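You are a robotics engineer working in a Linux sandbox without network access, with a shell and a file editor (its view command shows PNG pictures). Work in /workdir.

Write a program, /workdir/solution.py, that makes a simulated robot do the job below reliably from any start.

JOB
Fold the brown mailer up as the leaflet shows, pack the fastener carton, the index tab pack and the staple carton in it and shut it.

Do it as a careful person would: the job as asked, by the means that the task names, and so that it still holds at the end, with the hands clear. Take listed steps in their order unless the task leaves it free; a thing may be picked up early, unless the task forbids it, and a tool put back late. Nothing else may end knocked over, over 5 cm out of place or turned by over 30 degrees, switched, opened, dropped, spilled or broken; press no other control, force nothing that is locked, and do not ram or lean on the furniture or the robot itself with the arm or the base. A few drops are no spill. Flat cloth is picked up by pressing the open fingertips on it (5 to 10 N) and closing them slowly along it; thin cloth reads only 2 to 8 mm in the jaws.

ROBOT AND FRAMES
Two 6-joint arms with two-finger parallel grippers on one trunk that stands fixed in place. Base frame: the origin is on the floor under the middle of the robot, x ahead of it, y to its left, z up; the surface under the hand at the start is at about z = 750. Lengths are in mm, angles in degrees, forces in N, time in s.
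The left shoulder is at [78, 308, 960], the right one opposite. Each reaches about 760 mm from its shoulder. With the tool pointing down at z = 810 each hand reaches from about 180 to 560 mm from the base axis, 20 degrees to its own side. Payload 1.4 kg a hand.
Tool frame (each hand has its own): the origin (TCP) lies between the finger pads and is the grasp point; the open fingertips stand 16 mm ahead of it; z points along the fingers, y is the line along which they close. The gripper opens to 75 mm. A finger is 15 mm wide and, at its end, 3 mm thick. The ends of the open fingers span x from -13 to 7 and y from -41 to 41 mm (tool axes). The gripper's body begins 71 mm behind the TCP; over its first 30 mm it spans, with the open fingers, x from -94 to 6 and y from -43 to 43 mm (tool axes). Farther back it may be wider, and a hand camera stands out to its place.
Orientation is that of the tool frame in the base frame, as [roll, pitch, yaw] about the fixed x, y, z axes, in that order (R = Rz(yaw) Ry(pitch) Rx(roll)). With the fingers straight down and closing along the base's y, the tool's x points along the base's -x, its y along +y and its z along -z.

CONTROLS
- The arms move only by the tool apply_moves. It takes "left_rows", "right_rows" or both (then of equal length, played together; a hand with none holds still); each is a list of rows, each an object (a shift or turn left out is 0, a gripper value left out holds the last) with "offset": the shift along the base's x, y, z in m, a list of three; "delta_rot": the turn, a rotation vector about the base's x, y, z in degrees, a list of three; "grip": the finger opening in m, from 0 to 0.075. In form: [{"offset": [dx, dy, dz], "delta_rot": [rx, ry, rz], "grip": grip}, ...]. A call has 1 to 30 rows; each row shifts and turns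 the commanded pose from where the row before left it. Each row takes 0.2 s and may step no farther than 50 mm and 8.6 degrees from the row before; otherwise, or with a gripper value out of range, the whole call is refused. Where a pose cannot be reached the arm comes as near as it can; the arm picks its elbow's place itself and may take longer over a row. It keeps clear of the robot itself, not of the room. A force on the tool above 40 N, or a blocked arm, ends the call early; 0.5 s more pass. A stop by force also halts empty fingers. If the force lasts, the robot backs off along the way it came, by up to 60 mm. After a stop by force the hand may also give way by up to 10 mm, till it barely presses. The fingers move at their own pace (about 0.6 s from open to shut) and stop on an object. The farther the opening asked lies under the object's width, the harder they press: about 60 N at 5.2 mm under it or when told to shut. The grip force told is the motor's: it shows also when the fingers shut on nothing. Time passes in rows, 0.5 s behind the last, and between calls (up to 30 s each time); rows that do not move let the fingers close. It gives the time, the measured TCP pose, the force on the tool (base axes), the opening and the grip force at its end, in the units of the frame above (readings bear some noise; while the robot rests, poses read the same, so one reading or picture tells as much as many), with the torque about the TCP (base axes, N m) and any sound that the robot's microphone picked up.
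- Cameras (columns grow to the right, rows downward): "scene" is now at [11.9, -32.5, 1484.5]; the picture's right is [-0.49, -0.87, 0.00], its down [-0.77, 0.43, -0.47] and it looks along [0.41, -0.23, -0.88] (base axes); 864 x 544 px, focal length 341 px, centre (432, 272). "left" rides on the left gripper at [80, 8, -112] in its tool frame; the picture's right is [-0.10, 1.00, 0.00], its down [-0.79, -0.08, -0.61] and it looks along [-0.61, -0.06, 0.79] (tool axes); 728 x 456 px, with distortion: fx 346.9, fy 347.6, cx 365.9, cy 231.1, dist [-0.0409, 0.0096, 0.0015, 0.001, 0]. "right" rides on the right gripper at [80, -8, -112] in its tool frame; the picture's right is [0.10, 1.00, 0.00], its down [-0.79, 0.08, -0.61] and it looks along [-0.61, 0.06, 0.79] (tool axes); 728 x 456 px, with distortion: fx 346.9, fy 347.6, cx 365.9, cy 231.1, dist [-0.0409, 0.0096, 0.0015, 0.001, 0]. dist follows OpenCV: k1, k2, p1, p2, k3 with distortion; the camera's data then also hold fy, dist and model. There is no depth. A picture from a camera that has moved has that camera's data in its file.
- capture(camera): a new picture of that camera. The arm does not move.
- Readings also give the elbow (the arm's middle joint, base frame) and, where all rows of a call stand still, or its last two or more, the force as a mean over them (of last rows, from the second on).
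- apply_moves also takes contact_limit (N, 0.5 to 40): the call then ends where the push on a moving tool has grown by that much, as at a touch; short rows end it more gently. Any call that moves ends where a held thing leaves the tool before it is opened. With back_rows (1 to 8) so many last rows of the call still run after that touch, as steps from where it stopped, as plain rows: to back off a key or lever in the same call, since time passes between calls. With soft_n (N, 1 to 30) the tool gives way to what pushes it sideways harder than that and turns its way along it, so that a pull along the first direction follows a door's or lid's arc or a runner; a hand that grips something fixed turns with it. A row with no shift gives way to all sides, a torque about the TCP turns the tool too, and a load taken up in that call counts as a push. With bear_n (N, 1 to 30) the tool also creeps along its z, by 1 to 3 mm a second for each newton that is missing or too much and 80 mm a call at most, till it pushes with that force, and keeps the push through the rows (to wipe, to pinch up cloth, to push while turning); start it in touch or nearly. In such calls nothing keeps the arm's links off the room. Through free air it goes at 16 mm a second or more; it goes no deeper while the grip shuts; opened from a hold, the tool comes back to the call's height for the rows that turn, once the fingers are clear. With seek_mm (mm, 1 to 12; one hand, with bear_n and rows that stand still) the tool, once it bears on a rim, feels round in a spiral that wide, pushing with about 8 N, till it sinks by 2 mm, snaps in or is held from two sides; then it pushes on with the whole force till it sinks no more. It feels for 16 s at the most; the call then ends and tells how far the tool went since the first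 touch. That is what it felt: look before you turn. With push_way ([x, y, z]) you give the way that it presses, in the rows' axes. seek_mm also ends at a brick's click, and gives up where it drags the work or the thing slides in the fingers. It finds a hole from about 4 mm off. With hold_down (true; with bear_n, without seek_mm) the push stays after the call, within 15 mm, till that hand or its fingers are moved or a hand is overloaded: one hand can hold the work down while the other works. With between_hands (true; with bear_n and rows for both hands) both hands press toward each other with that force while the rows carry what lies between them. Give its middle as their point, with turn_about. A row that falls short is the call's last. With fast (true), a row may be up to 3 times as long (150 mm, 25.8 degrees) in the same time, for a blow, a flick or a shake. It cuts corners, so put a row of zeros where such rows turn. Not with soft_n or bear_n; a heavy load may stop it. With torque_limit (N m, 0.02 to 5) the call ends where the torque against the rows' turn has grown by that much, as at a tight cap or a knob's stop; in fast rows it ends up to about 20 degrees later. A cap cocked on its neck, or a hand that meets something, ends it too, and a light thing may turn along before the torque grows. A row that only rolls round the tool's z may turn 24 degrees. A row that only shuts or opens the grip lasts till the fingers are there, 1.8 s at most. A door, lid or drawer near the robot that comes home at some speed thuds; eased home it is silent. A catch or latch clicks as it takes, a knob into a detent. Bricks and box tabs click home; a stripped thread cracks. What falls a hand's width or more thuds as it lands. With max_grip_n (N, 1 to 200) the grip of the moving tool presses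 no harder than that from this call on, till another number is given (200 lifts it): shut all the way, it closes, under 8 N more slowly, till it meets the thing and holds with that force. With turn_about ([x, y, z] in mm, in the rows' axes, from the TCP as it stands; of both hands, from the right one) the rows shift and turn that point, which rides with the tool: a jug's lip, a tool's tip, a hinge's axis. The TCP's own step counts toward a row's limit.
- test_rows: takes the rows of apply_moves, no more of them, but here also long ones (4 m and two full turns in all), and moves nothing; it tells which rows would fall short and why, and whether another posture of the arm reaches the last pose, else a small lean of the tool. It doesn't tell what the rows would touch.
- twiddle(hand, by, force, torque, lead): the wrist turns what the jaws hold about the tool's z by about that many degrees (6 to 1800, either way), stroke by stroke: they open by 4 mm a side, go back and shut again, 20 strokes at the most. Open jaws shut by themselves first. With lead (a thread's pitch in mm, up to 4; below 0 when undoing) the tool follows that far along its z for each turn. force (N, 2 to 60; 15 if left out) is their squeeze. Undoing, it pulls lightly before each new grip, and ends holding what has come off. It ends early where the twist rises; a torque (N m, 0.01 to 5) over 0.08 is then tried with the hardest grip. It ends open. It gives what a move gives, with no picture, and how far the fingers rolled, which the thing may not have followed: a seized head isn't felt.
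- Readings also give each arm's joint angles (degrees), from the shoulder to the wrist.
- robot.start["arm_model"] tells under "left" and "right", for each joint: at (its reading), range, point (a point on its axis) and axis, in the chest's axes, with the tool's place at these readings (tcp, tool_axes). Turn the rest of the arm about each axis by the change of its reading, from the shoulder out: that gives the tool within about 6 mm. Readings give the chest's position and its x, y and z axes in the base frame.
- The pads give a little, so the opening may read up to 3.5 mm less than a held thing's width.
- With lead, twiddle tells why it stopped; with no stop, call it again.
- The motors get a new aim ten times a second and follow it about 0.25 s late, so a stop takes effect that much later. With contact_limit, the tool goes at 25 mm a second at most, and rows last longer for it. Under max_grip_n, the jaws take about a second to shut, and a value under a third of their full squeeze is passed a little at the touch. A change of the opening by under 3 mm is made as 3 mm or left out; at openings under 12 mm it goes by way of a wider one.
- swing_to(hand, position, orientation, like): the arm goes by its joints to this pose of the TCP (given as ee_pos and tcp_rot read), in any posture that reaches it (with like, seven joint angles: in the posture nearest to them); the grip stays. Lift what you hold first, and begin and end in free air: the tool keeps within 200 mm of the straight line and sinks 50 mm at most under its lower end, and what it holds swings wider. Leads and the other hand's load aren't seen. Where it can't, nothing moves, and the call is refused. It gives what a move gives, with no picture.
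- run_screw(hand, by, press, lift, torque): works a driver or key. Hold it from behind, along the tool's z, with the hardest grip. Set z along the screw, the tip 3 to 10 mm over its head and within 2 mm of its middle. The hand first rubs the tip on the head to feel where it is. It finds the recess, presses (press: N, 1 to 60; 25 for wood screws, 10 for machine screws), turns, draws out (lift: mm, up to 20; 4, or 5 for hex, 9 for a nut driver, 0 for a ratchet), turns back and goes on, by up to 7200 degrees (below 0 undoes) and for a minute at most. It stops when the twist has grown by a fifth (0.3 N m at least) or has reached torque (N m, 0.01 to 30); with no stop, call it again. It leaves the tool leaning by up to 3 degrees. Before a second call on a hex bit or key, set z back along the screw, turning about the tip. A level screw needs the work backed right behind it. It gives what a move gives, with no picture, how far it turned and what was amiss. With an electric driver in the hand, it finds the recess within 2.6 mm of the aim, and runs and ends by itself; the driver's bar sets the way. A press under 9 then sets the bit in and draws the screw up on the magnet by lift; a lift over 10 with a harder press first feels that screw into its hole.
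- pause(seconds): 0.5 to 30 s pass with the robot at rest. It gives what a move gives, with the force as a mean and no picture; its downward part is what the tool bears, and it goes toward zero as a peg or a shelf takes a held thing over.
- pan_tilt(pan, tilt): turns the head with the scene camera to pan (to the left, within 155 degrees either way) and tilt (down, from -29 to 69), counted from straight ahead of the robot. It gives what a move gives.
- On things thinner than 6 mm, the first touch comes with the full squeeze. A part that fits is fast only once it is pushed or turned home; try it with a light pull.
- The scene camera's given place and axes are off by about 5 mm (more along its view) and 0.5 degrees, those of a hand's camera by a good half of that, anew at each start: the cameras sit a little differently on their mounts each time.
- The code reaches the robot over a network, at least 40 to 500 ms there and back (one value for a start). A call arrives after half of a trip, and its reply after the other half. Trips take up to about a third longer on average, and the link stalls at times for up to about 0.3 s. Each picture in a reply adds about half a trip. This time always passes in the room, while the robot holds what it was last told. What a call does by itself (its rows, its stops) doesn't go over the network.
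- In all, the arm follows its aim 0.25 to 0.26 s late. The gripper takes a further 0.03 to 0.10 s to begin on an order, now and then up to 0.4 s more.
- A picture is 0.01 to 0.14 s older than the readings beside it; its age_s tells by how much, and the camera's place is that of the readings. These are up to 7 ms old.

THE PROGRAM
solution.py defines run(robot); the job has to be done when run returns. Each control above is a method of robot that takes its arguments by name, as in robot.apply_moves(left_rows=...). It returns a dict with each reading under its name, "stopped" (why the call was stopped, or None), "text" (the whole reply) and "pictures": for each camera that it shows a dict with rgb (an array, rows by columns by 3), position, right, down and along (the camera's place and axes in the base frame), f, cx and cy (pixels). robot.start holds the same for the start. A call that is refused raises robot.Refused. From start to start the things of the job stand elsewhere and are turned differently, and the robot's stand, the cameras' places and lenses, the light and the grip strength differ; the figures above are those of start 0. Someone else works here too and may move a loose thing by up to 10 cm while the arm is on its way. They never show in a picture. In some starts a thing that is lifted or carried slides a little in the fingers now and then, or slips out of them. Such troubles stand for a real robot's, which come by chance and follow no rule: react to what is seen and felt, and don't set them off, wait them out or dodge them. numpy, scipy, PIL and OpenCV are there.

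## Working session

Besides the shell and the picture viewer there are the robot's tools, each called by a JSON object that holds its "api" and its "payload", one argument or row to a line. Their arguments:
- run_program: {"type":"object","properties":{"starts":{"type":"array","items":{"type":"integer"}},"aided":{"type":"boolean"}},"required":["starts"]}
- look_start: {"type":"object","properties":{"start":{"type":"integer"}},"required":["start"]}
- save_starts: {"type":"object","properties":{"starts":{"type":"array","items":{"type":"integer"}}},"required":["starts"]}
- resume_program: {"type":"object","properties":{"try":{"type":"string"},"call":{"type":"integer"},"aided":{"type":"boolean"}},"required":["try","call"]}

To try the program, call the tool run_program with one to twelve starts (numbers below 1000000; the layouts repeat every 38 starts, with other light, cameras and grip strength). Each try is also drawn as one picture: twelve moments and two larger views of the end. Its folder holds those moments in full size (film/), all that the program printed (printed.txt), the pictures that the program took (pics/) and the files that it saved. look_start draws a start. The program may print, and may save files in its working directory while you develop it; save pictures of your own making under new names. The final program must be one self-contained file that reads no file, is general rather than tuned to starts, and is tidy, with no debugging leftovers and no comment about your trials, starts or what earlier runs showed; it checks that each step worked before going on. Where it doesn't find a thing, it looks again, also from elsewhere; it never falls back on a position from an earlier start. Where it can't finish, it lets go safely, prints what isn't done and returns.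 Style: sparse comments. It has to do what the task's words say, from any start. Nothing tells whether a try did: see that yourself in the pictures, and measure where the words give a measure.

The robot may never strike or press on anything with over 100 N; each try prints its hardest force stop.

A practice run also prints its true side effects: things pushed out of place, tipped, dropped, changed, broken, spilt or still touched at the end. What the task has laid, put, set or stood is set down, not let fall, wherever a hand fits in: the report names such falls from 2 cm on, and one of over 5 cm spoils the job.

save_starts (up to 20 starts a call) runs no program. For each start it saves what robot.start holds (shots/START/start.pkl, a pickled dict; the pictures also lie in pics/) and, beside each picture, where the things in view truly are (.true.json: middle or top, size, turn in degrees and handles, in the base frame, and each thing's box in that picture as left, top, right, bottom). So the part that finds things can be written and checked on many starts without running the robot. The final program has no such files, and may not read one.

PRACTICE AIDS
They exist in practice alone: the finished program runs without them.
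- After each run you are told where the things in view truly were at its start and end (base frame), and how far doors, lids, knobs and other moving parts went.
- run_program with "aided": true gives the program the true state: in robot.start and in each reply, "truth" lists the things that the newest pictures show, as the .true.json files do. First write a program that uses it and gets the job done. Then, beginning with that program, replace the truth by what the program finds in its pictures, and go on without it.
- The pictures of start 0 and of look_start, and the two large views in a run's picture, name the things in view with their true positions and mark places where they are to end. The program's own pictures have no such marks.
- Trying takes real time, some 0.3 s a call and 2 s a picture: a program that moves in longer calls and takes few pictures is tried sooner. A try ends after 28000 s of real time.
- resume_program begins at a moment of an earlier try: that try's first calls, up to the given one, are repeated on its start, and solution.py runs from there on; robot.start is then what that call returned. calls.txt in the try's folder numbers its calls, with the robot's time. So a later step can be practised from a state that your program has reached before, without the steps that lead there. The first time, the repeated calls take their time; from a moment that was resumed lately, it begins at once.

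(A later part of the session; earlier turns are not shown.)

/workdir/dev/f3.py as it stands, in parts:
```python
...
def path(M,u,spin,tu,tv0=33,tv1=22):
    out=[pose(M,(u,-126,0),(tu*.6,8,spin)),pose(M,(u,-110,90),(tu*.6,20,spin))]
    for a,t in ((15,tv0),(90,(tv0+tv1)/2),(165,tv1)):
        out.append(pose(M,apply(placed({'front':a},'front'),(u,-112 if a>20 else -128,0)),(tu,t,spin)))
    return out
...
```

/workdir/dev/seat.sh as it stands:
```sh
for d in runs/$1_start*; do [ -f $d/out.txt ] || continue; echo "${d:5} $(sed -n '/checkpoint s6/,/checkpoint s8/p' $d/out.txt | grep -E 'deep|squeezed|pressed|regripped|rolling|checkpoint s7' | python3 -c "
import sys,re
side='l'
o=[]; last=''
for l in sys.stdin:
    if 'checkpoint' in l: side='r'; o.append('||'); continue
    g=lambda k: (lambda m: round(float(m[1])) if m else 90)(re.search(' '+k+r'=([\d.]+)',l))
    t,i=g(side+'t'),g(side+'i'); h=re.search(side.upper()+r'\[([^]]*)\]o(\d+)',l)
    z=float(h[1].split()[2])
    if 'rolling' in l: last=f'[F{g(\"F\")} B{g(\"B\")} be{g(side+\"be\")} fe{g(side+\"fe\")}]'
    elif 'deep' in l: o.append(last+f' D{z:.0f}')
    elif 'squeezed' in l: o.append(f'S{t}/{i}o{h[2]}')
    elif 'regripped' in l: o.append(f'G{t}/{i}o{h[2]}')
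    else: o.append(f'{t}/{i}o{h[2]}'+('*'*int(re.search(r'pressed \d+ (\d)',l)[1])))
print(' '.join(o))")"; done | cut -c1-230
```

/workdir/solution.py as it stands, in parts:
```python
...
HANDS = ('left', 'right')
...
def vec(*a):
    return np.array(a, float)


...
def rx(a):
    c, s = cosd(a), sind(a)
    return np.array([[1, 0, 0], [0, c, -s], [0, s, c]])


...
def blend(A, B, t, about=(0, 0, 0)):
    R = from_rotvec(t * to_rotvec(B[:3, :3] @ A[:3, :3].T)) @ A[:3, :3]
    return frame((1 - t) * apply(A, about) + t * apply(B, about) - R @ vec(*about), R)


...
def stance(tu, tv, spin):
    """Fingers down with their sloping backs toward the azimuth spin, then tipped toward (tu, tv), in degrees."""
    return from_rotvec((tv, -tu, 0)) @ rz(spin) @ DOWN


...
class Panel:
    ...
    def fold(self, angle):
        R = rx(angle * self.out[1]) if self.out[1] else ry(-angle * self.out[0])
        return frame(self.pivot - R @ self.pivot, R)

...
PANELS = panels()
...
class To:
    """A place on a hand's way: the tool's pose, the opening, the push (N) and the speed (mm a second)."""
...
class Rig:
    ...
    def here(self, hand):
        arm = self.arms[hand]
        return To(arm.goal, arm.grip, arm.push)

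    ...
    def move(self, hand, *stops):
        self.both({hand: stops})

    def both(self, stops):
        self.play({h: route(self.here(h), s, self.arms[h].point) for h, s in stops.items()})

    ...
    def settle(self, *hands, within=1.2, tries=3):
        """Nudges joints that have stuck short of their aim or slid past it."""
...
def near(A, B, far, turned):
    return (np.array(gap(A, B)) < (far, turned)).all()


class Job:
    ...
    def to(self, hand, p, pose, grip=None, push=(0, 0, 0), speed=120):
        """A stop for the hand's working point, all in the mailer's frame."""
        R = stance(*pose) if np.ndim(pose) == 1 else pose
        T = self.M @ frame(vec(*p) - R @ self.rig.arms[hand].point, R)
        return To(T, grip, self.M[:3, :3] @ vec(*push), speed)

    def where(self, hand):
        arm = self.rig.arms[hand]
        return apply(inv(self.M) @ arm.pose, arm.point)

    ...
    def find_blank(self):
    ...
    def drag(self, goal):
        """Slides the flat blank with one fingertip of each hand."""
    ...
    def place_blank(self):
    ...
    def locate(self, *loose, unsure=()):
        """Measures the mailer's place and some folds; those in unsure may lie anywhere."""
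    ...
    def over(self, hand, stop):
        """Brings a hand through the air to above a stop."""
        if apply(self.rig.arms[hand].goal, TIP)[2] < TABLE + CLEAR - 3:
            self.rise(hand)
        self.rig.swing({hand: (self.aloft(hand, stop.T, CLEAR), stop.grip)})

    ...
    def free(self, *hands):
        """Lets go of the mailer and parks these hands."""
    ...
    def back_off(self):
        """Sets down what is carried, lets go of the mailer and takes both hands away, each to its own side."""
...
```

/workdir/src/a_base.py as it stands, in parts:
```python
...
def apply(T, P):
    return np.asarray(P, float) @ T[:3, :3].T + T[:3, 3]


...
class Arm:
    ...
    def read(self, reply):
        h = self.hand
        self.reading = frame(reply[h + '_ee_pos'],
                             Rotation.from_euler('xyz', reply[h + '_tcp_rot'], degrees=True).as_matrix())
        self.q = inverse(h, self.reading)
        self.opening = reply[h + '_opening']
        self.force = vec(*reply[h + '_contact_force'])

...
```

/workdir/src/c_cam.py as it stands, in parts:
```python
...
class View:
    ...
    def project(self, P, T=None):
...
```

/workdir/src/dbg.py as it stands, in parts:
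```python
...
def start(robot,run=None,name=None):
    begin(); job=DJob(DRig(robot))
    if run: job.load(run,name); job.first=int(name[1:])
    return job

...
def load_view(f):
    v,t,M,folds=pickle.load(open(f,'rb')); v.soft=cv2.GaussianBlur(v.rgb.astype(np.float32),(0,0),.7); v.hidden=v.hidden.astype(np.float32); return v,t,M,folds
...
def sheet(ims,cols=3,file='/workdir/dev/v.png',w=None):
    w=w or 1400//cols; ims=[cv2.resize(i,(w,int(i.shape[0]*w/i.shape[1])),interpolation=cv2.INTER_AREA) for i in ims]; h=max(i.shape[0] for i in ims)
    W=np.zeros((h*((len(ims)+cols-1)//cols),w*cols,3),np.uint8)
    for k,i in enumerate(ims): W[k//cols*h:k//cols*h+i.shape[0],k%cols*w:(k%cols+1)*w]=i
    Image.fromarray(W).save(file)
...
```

```bash
cd /workdir && bash dev/seat.sh 075; bash dev/seat.sh 073 | cut -c1-200; grep -h "heard" runs/075_*/out.txt runs/073_*/out.txt | sed -E 's/!! [0-9]+//' | sort | uniq -c | sort -rn | head; grep -c heard runs/075_*/out.txt runs/073_*/out.txt | tr '\n' ' '
```

```text
075_start116 [F90 B87 be90 fe90] D6 S80/100o8 G81/100o9 86/94o9 90/92o9 90/90o17 S90/90o9 G90/90o9 90/90o9 90/90o9 90/90o18 S90/90o9 G90/90o9 90/90o9 90/90o9 90/90o18 S90/90o8 G90/90o9 90/90o9 90/90o9 90/90o18
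075_start117 [F90 B90 be100 fe95] D11 S70/110o9 G76/104o9 81/100o9** || [F90 B90 be90 fe94] D14 S74/106o9 G77/103o9 82/98o9**
075_start118 [F90 B90 be101 fe94] D12 S77/103o9 G79/102o9 82/98o9** || [F90 B90 be90 fe90] D11 S76/104o9 G79/101o9 84/96o9**
075_start119 [F88 B88 be111 fe95] D10 S71/109o9 G72/108o9 81/99o9** || [F90 B90 be90 fe90] D12 S69/111o8 G73/108o8 80/100o9**
075_start204 [F90 B90 be99 fe92] D11 S70/110o9 G69/111o8 80/100o9** || [F90 B90 be90 fe92] D14 S73/108o8 G78/102o9 81/99o9**
075_start205 [F90 B90 be92 fe94] D12 S77/103o8 G79/102o8 83/97o9** || [F90 B90 be90 fe90] D11 S75/105o8 G78/103o8 81/99o9**
075_start207 [F90 B90 be106 fe94] D11 S75/105o9 G78/102o8 84/96o9** || [F90 B90 be92 fe94] D9 S80/100o8 G81/99o8
075_start208 [F90 B88 be105 fe93] D10 S77/103o9 G79/101o9 82/99o9** || [F90 B90 be90 fe90] D13 S72/108o8 G78/103o8 81/100o9**
073_start104 [F90 B90 be107 fe94] D11 S73/108o9 G75/105o9 81/100o9** || [F88 B90 be90 fe94] D14 S80/101o9 G81/99o9
073_start105 [F90 B90 be100 fe95] D12 S75/105o8 G76/104o9 83/97o10** || [F90 B90 be90 fe93] D13 S75/105o8 G79/102o8 84/96o9**
073_start106 [F90 B90 be100 fe94] D11 S70/110o9 G69/111o8 81/100o9** || [F88 B90 be90 fe90] D8 S76/105o8 G79/101o8 90/90o9**
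073_start107 [F88 B88 be110 fe94] D11 S72/109o9 G76/104o9 82/98o9** || [F90 B90 be90 fe90] D12 S72/108o8 G78/103o8 82/99o9**
073_start108 [F90 B90 be100 fe94] D12 S77/104o8 G78/102o8 82/98o9** || [F90 B90 be92 fe92] D13 S81/100o9 G81/99o9
073_start109 [F90 B90 be95 fe95] D12 S75/105o8 G77/103o8 81/100o9** || [F90 B90 be90 fe90] D11 S72/108o8 G78/103o8 81/100o9**
073_start110 [F90 B90 be104 fe92] D7 S72/108o9 G77/103o9 83/98o9** || [F88 B90 be90 fe90] D9 S73/107o9 G78/102o9 90/90o9**
073_start111 [F90 B88 be103 fe94] D10 S72/108o9 G77/103o9 82/98o9** || [F90 B90 be90 fe95] D11 S76/104o9 G79/102o9 82/98o9**
073_start112 [F90 B90 be99 fe94] D6 S78/103o9 G79/102o8 81/99o9** || [F88 B90 be90 fe90] D12 S73/107o9 G79/101o8 82/98o9**
073_start113 [F90 B90 be93 fe94] D6 S76/104o8 G78/102o9 80/100o9** || [F90 B90 be90 fe92] D13 S73/107o8 G78/102o9 82/99o9**
073_start114 [F90 B87 be108 fe93] D12 S75/105o9 G78/102o9 81/99o9** || [F90 B90 be90 fe90] D10 S72/108o8 G78/102o9 82/98o9**
073_start115 [F90 B88 be92 fe95] D12 S72/108o9 G76/104o9 82/99o9** || [F90 B90 be90 fe94] D11 S75/105o9 G78/103o9 82/98o9**
     38     heard: click, click
runs/075_start116/out.txt:0 runs/075_start117/out.txt:2 runs/075_start118/out.txt:2 runs/075_start119/out.txt:2 runs/075_start204/out.txt:2 runs/075_start205/out.txt:2 runs/075_start207/out.txt:2 runs/075_start208/out.txt:2 runs/073_start104/out.txt:2 runs/073_start105/out.txt:2 runs/073_start106/out.txt:2 runs/073_start107/out.txt:2 runs/073_start108/out.txt:2 runs/073_start109/out.txt:2 runs/073_start110/out.txt:2 runs/073_start111/out.txt:2 runs/073_start112/out.txt:2 runs/073_start113/out.txt:2 runs/073_start114/out.txt:2 runs/073_start115/out.txt:2 
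```

```bash
cd /workdir && cat > dev/t_back.py <<'E'
import sys; sys.path.insert(0,'/workdir/src')
from dbg import *
import glob
ims=[]
fs=['runs/075_start116/v_332_located_scene.pkl','runs/075_start116/v_374_located_scene.pkl']
import re
o=open('runs/075_start117/out.txt').read().split('checkpoint s7')[1]
k=re.findall(r'#(\d+) \d+s located',o)
fs+=[f'runs/075_start117/v_{k[0]}_located_scene.pkl',f'runs/075_start117/v_{k[4]}_located_scene.pkl']
for f in fs:
    v,t,M,folds=load_view(f); c=v.project(apply(M,(-60,0,25))).astype(int)
    ims.append(cv2.resize(v.rgb[c[1]-50:c[1]+50,c[0]-60:c[0]+60],None,fx=5,fy=5,interpolation=cv2.INTER_CUBIC))
sheet(ims,4,w=450)
E
python3 dev/t_back.py; grep -E "^#(29[1-6]|322|331) " runs/075_start116/out.txt | cut -c1-200; python3 - <<'E'
import pickle,sys
sys.path.insert(0,'/workdir/src')
from dbg import *
for f in ('runs/075_start116/v_332_located_scene.pkl','runs/075_start116/v_299_squeezed_scene.pkl'):
    v,t,M,folds=load_view('/workdir/'+f)
    for k in ('left inner wall','left wall top','left outer wall'): print(k,t.get(k))
E
```

```text
#291 628s squeezed: M=398,-224,752 -89 t0 B=87.6 rfe=96.2 rbe=91.9 lt=80.1 li=100.3  L[-89.6  -2.2   9. ]o8 R[91.5 28.5 36.4]o2
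#293 634s regripped: M=398,-223,751 -89 t0 B=87.6 rfe=96.2 rbe=91.8 lt=80.9 li=99.5  L[-91.5  17.3  21.2]o9 R[91.2 28.2 36.3]o2
#294 636s pressed 12 0: M=398,-223,752 -89 t0 B=87.6 rfe=96.2 rbe=91.7 lt=86.3 li=94.1  L[-92.4 -41.6  75.6]o9 R[91.3 28.  36.2]o2
#295 638s pressed 19 0: M=397,-223,752 -89 t0 B=87.6 rfe=96.2 rbe=91.7 li=91.7  L[-93.8 -42.9  72.1]o9 R[91.3 27.9 36.2]o2
#296 640s pressed 19 0: M=397,-223,751 -89 t0 B=87.6 rfe=96.2 rbe=91.6  L[-91.3 -42.   72.7]o17 R[91.3 27.7 36.2]o2
#322 697s trouble: M=396,-219,751 -89 t0 B=87.7 rfe=96.1  L[-92.9  20.   14.2]o18 R[88.4 25.5 36. ]o2
#331 717s located [ 389.8 -223.1] -89.9 base=1.0 back=88.7 0.65: M=396,-219,751 -89 t0 B=87.7 rfe=96.1 
left inner wall None
left wall top {'name': 'brown mailer left wall top', 'centre': [395.0, -129.0, 820.0], 'moves': 'turns', 'axis': [1.0, 0.01, 0.0], 'pivot': [395.0, -125.0, 821.0], 'now': 90.6, 'shut_open': [90.0, 0.0]}
left outer wall None
left inner wall {'name': 'brown mailer left inner wall', 'centre': [396.0, -134.0, 787.0], 'handles': [[396.0, -134.0, 760.0]], 'moves': 'turns', 'axis': [1.0, 0.02, 0.0], 'pivot': [396.0, -135.0, 821.0], 'now': 90.1, 'shut_open': [90.0, 0.0]}
left wall top {'name': 'brown mailer left wall top', 'centre': [396.0, -131.0, 821.0], 'moves': 'turns', 'axis': [1.0, 0.02, 0.0], 'pivot': [396.0, -128.0, 821.0], 'now': 90.4, 'shut_open': [90.0, 0.0]}
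left outer wall {'name': 'brown mailer left outer wall', 'centre': [396.0, -128.0, 786.0], 'moves': 'turns', 'axis': [1.0, 0.02, 0.0], 'pivot': [396.0, -128.0, 752.0], 'now': 89.6, 'shut_open': [90.0, 0.0]}
```

View /workdir/dev/v.png

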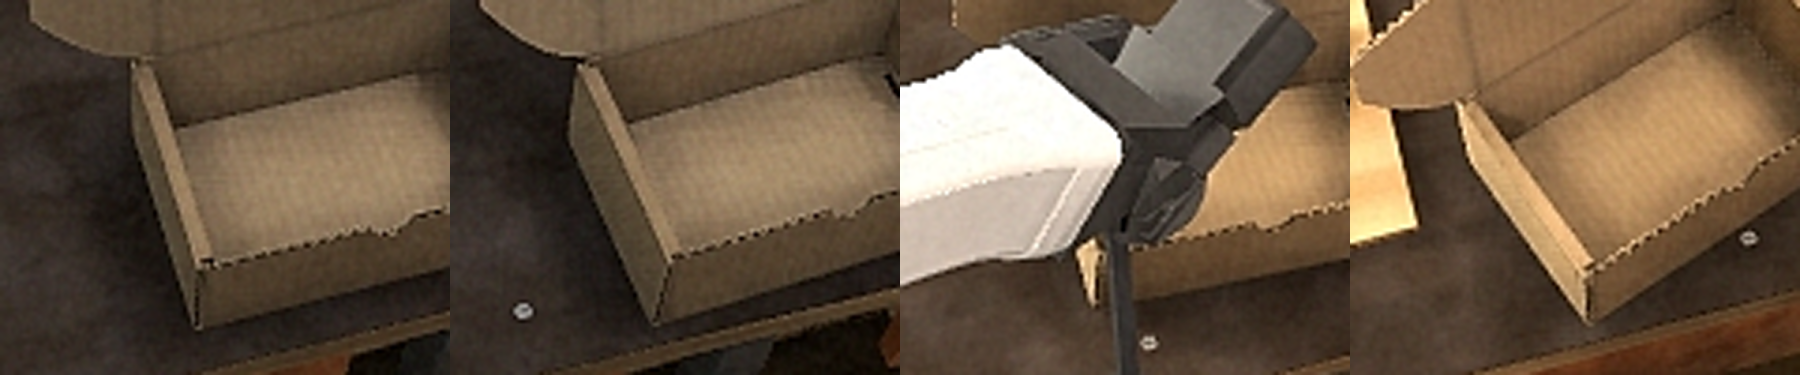

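```bash
cd /workdir && cat runs/074_start204/printed.txt runs/074_start208/printed.txt | cut -c1-200; for s in 204 208; do ls runs/074_start$s/pics | grep scene.png | head -42 | sed 's/_scene.png//' | tr '\n' ' '; echo; done; for s in 204 208; do sed -n '/checkpoint s1 /,/checkpoint s2/p' runs/075_start$s/out.txt | grep -v FORCE | cut -c1-200; done; grep -c loaded runs/07[35]*/out.txt | sed 's/runs.//; s/.out.txt//' | tr '\n' ' '
```

```text
Trouble with the front wall: the card does not come off the table.
Trouble with the front wall: stopped in row 20 (left hand): the force on the tool passed its limit at 40 N (the readings are from after the stop); the commanded pose is now the measured one.
Trouble with the left front ear: the front is not between the fingers.
Trouble with the left front ear: the front is not between the fingers.
The mailer is folded, packed and shut.
Trouble with the front wall: the card does not come off the table.
Trouble with packing the index tab pack: the index tab pack does not get into the hand.
The mailer is folded, packed and shut.
000 003 029 030 051 067 069 094 106 109 119 122 131 134 144 147 157 159 181 182 193 195 217 235 248 251 260 274 277 305 308 319 320 331 332 342 361 365 375 393 394 423 
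000 004 033 034 055 076 078 103 115 118 128 131 141 144 154 157 167 169 191 192 206 208 230 243 246 255 269 272 300 303 313 332 336 346 364 365 393 394 395 408 419 431 
== checkpoint s1 at call 87
#89 209s pinned left: M=401,-230,752 -54 t0   L[-29.1  75.1 -10.4]o0
#95 220s loaded 2.5: M=401,-230,752 -54 t0   L[-27.5  67.9  -9.3]o0 R[  55.1 -123.7    0.8]o40
#98 229s peeled 93 143: M=405,-231,753 -53 t1   L[-26.4  69.3  -8.7]o0 R[ 59.5 -56.  126.3]o40
#101 234s located [ 396.1 -230.7] -53.1 base=1.5 back=1.8 0.78: M=405,-231,753 -53 t1   L[-26.9  77.1  -8.9]o0 R[  47.1 -131.5   10.7]o40
#105 241s loaded 3.3: M=405,-231,752 -53 t0   L[-27.6  68.3  -9.5]o0 R[  53.9 -122.9    1. ]o40
#108 250s peeled 215 21: M=421,-222,790 -51 t42 F=7.0 B=41.9 lo=3.1 ro=2.9  L[-26.7  70.2  -9. ]o0 R[ 59.8 -61.8 121.5]o40
#113 266s pinned: M=409,-232,751 -51 t0 F=9.6 B=12.8  L[-44.1  29.1  -9.5]o0 R[  57.2 -116.4    5.1]o40
#115 280s flat front: M=409,-232,751 -51 t0 F=154.9 B=12.8 lfe=-57.8 rfe=-52.6  L[-43.8  29.5  -9.7]o0 R[50.8 -6.1 26.2]o40
#121 296s located [ 401.4 -231.6] -51.0 base=13.3 back=13.4 left front ear=-32.2 right front ear=-28.1 front=90.8 0.91: M=411,-231,765 -51 t14 F=91.6 B=13.6 lfe=-31.3 rfe=-28.3 
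== checkpoint s2 at call 121
== checkpoint s1 at call 78
#80 207s pinned left: M=395,-231,752 -54 t0   L[-30.3  77.6  -8.8]o0
#87 220s loaded 1.4: M=395,-231,752 -54 t0   L[-28.8  70.9  -7.7]o0 R[  50.6 -124.8    0.8]o40
#90 230s peeled 98 148: M=399,-232,752 -52 t0   L[-27.9  72.2  -8. ]o0 R[ 57.7 -56.2 126.5]o40
#93 236s located [ 389.8 -232.2] -51.8 base=1.1 back=1.5 0.80: M=399,-232,752 -52 t0   L[-29.2  78.8  -9.2]o0 R[  48.4 -130.9   12.1]o40
#99 246s loaded 1.5: M=399,-232,752 -52 t0   L[-28.7  70.6  -7.8]o0 R[  51.1 -124.7    0.7]o40
#102 256s peeled 219 11: M=413,-225,787 -50 t38 F=8.4 B=38.1 lo=3.3 ro=3.0  L[-27.7  72.8  -7.5]o0 R[ 57.9 -74.2 122.7]o40
#107 273s pinned: M=403,-234,752 -50 t0 F=13.4 B=11.6  L[-44.   29.4  -8.6]o0 R[  52.1 -114.4    4.8]o40
#109 288s flat front: M=403,-234,751 -50 t0 F=154.9 B=11.6 lfe=-57.8 rfe=-52.8  L[-43.8  29.5  -9.1]o0 R[49.  -5.3 26.8]o40
#115 304s located [ 394.9 -233.4] -49.9 base=11.7 back=11.8 left front ear=-32.5 right front ear=-28.2 front=91.3 0.92: M=405,-233,764 -50 t12 F=91.7 B=12.3 lfe=-31.3 rfe=-28.5 
== checkpoint s2 at call 115
073_start104:1 073_start105:1 073_start106:2 073_start107:1 073_start108:1 073_start109:1 073_start110:1 073_start111:2 073_start112:1 073_start113:1 073_start114:1 073_start115:2 075_start116:1 075_start117:1 075_start118:2 075_start119:3 075_start204:2 075_start205:1 075_start207:1 075_start208:2 
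```

```bash
cd /workdir && cat > dev/t_pics.py <<'E'
import sys; sys.path.insert(0,'/workdir/src')
from dbg import *
run=sys.argv[1]; ks=sys.argv[2:]; ims=[]
for k in ks:
    im=np.array(Image.open(f'/workdir/runs/{run}/pics/{int(k):03d}_scene.png').convert('RGB'))[120:400,300:660].copy()
    im=cv2.resize(im,None,fx=1.25,fy=1.25,interpolation=cv2.INTER_CUBIC); cv2.putText(im,k,(5,25),0,.8,(255,0,0),2); ims.append(im)
sheet(ims,4,w=400)
E
python3 dev/t_pics.py 074_start204 106 119 131 144 157 159 181 182 193 195 217 235 248 251 260 274
```

```text
(no output)
```

View /workdir/dev/v.png

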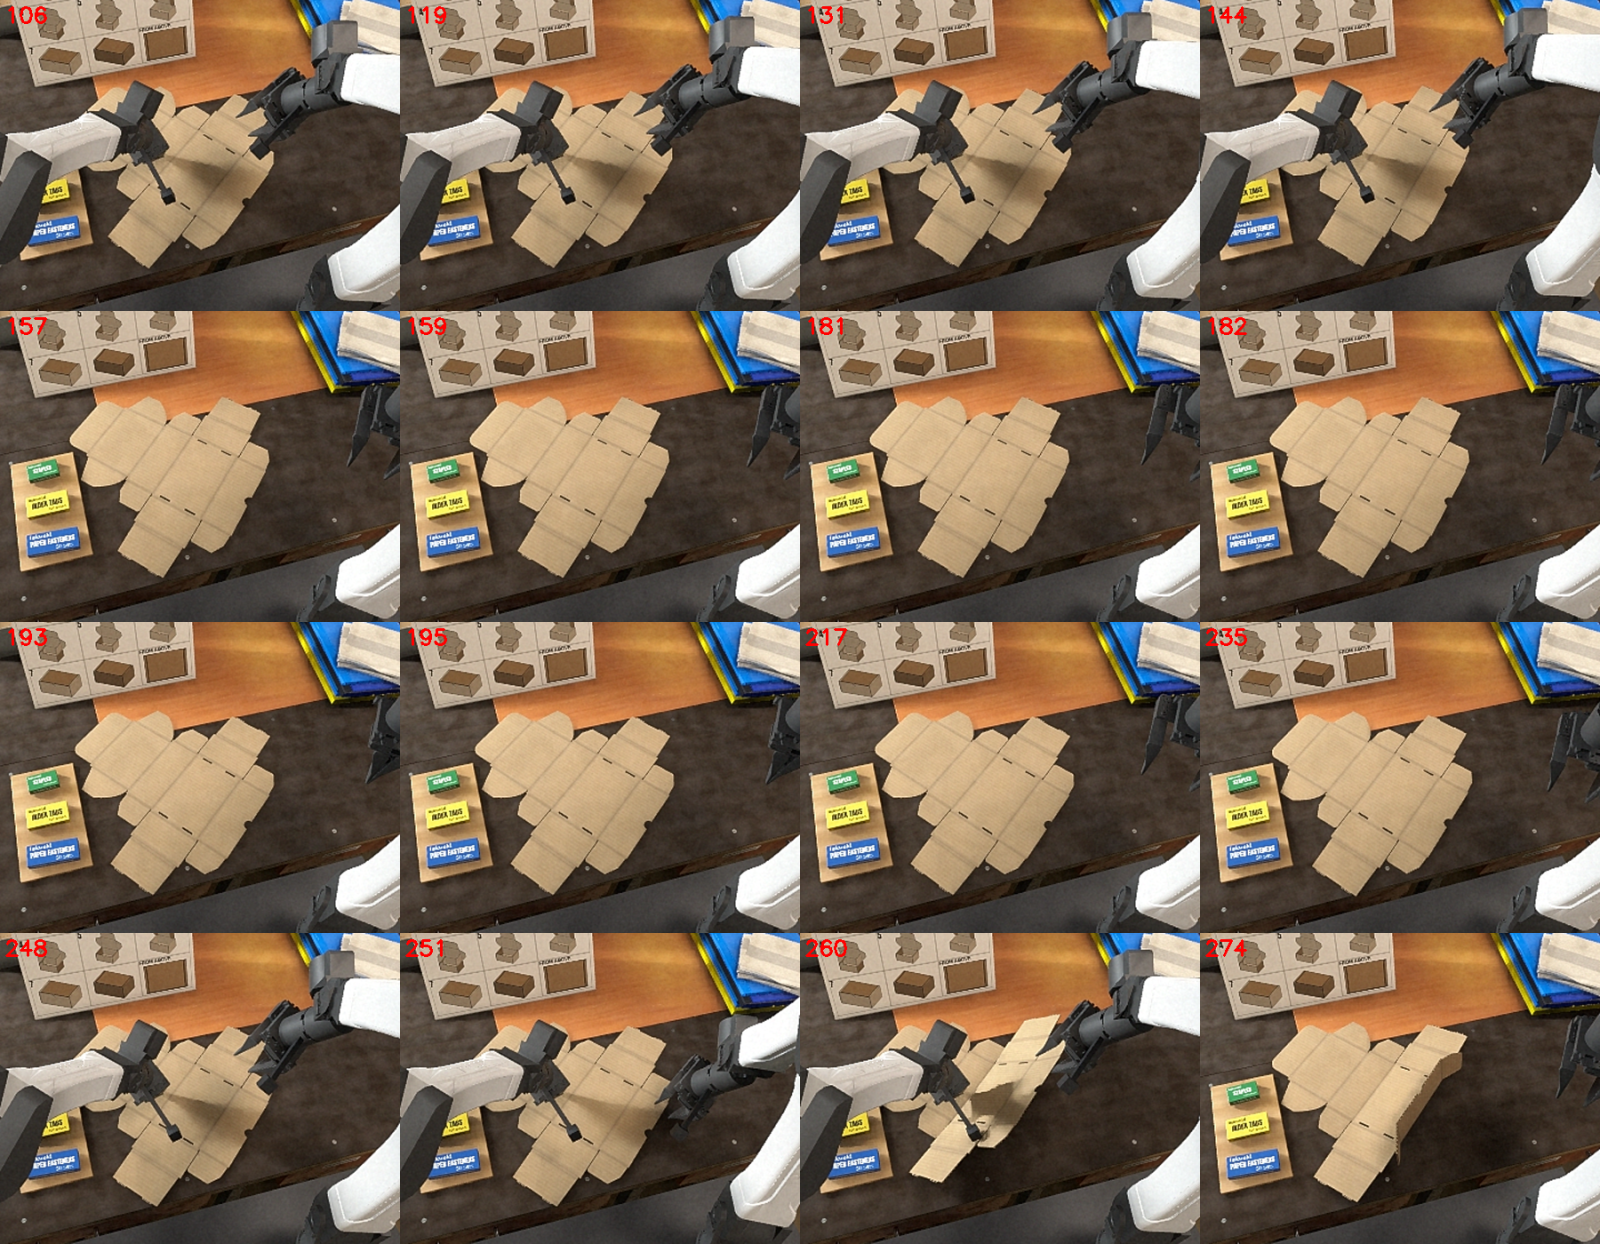

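```bash
cd /workdir && cat > dev/x_peel.py <<'E'
import sys; sys.path.insert(0,'/workdir/src')
from dbg import *
import traceback
VARS={'base':{},'tv0':dict(tv=0),'tv14':dict(tv=14),'fast':dict(pace=2.5),'f13':dict(force=13),'full':dict(first=1.),'corner':dict(tu=13,spin=-13),'rot':dict(rot=1.5)}
def trial(self,u=52,force=10,tu=6,tv=6,spin=-6,pace=1,first=.7,rot=.5,down=5,angle=11):
    rig, edge, R = self.rig, vec(u, -126.2, 0), stance(tu, tv, spin)
    base, pin = PANELS['base'], rig.here('left')
    out, lever = base.out, (edge - base.pivot) @ base.out
    rig.arms['right'].point = vec(6, 20 * np.sign(R[:, 1] @ out), 16)
    def braced(share):
        return To(pin.T, push=pin.push + self.M[:3, :3] @ (share * force * out), speed=10)
    def pressing(a, speed):
        T = base.fold(a)
        push = T[:3, :3] @ (-force * np.interp(a, (0, 9), (first, 1)) * out + (0, 0, min(a / 7, 1.4)))
        return self.to('right', apply(T, edge), rx(a * rot) @ R, push=push, speed=speed)
    if self.where('right')[2]>60: self.over('right', self.to('right', edge + 8 * out, R, 40))
    rig.move('right', self.to('right', edge + 7 * out + (0, 0, 8), R, speed=90))
    rig.settle('right')
    rig.move('right', self.to('right', edge + 5 * out, R, push=(0, 0, -down), speed=18))
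    rig.both({'right': [self.to('right', edge, R, push=-first * force * out + (0, 0, -down), speed=5)], 'left': [braced(.6)]})
    p0=self.where('right')-edge
    rig.move('right', pressing(0, 5*pace), pressing(250 / lever, 6*pace), pressing(600 / lever, 12*pace), pressing(angle, lever / 4.5))
    t=rig.truth['brown mailer']; p1=self.where('right')-edge; F=rig.truth.get('front wall',{}).get('now')
    ok=t['tilt']>3
    if ok: rig.move('right', pressing(5,40), pressing(1.5,25))
    rig.both({'right': [To(rig.arms['right'].goal, speed=12)], 'left': [braced(0)]})
    rig.move('right', self.to('right', edge + 9 * out + (0, 0, 10), R, speed=50))
    self.locate('base','back'); self.folds['base']=0
    return f"{int(ok)} t{t['tilt']} F{F} p0{p0} p1{p1} after{self.folds['back']:.1f}"
def run(robot):
    job=start(robot); rig=job.rig
    job.place_blank(); job.note=lambda *a,**k:None
    rng=np.random.default_rng(int(abs(job.M[0,3])*1000))
    for rep in range(4):
        for name in rng.permutation(list(VARS)):
            try:
                if not near(job.M,job.home,16,5):
                    job.free(*HANDS); job.drag(blend(job.M,job.home,1.5)); job.M=job.find_blank()[0]
                if 'left' not in job.held: job.pin('left', -20, 85, (34, 10, 70), 19)
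                print('TRIAL',name,trial(job,**VARS[name]))
            except Trouble as e:
                print('TROUBLE',name,e); job.back_off(); job.M=job.find_blank()[0]
    job.free(*HANDS)
E
cp dev/x_peel.py solution.py
```

```text
(no output)
```

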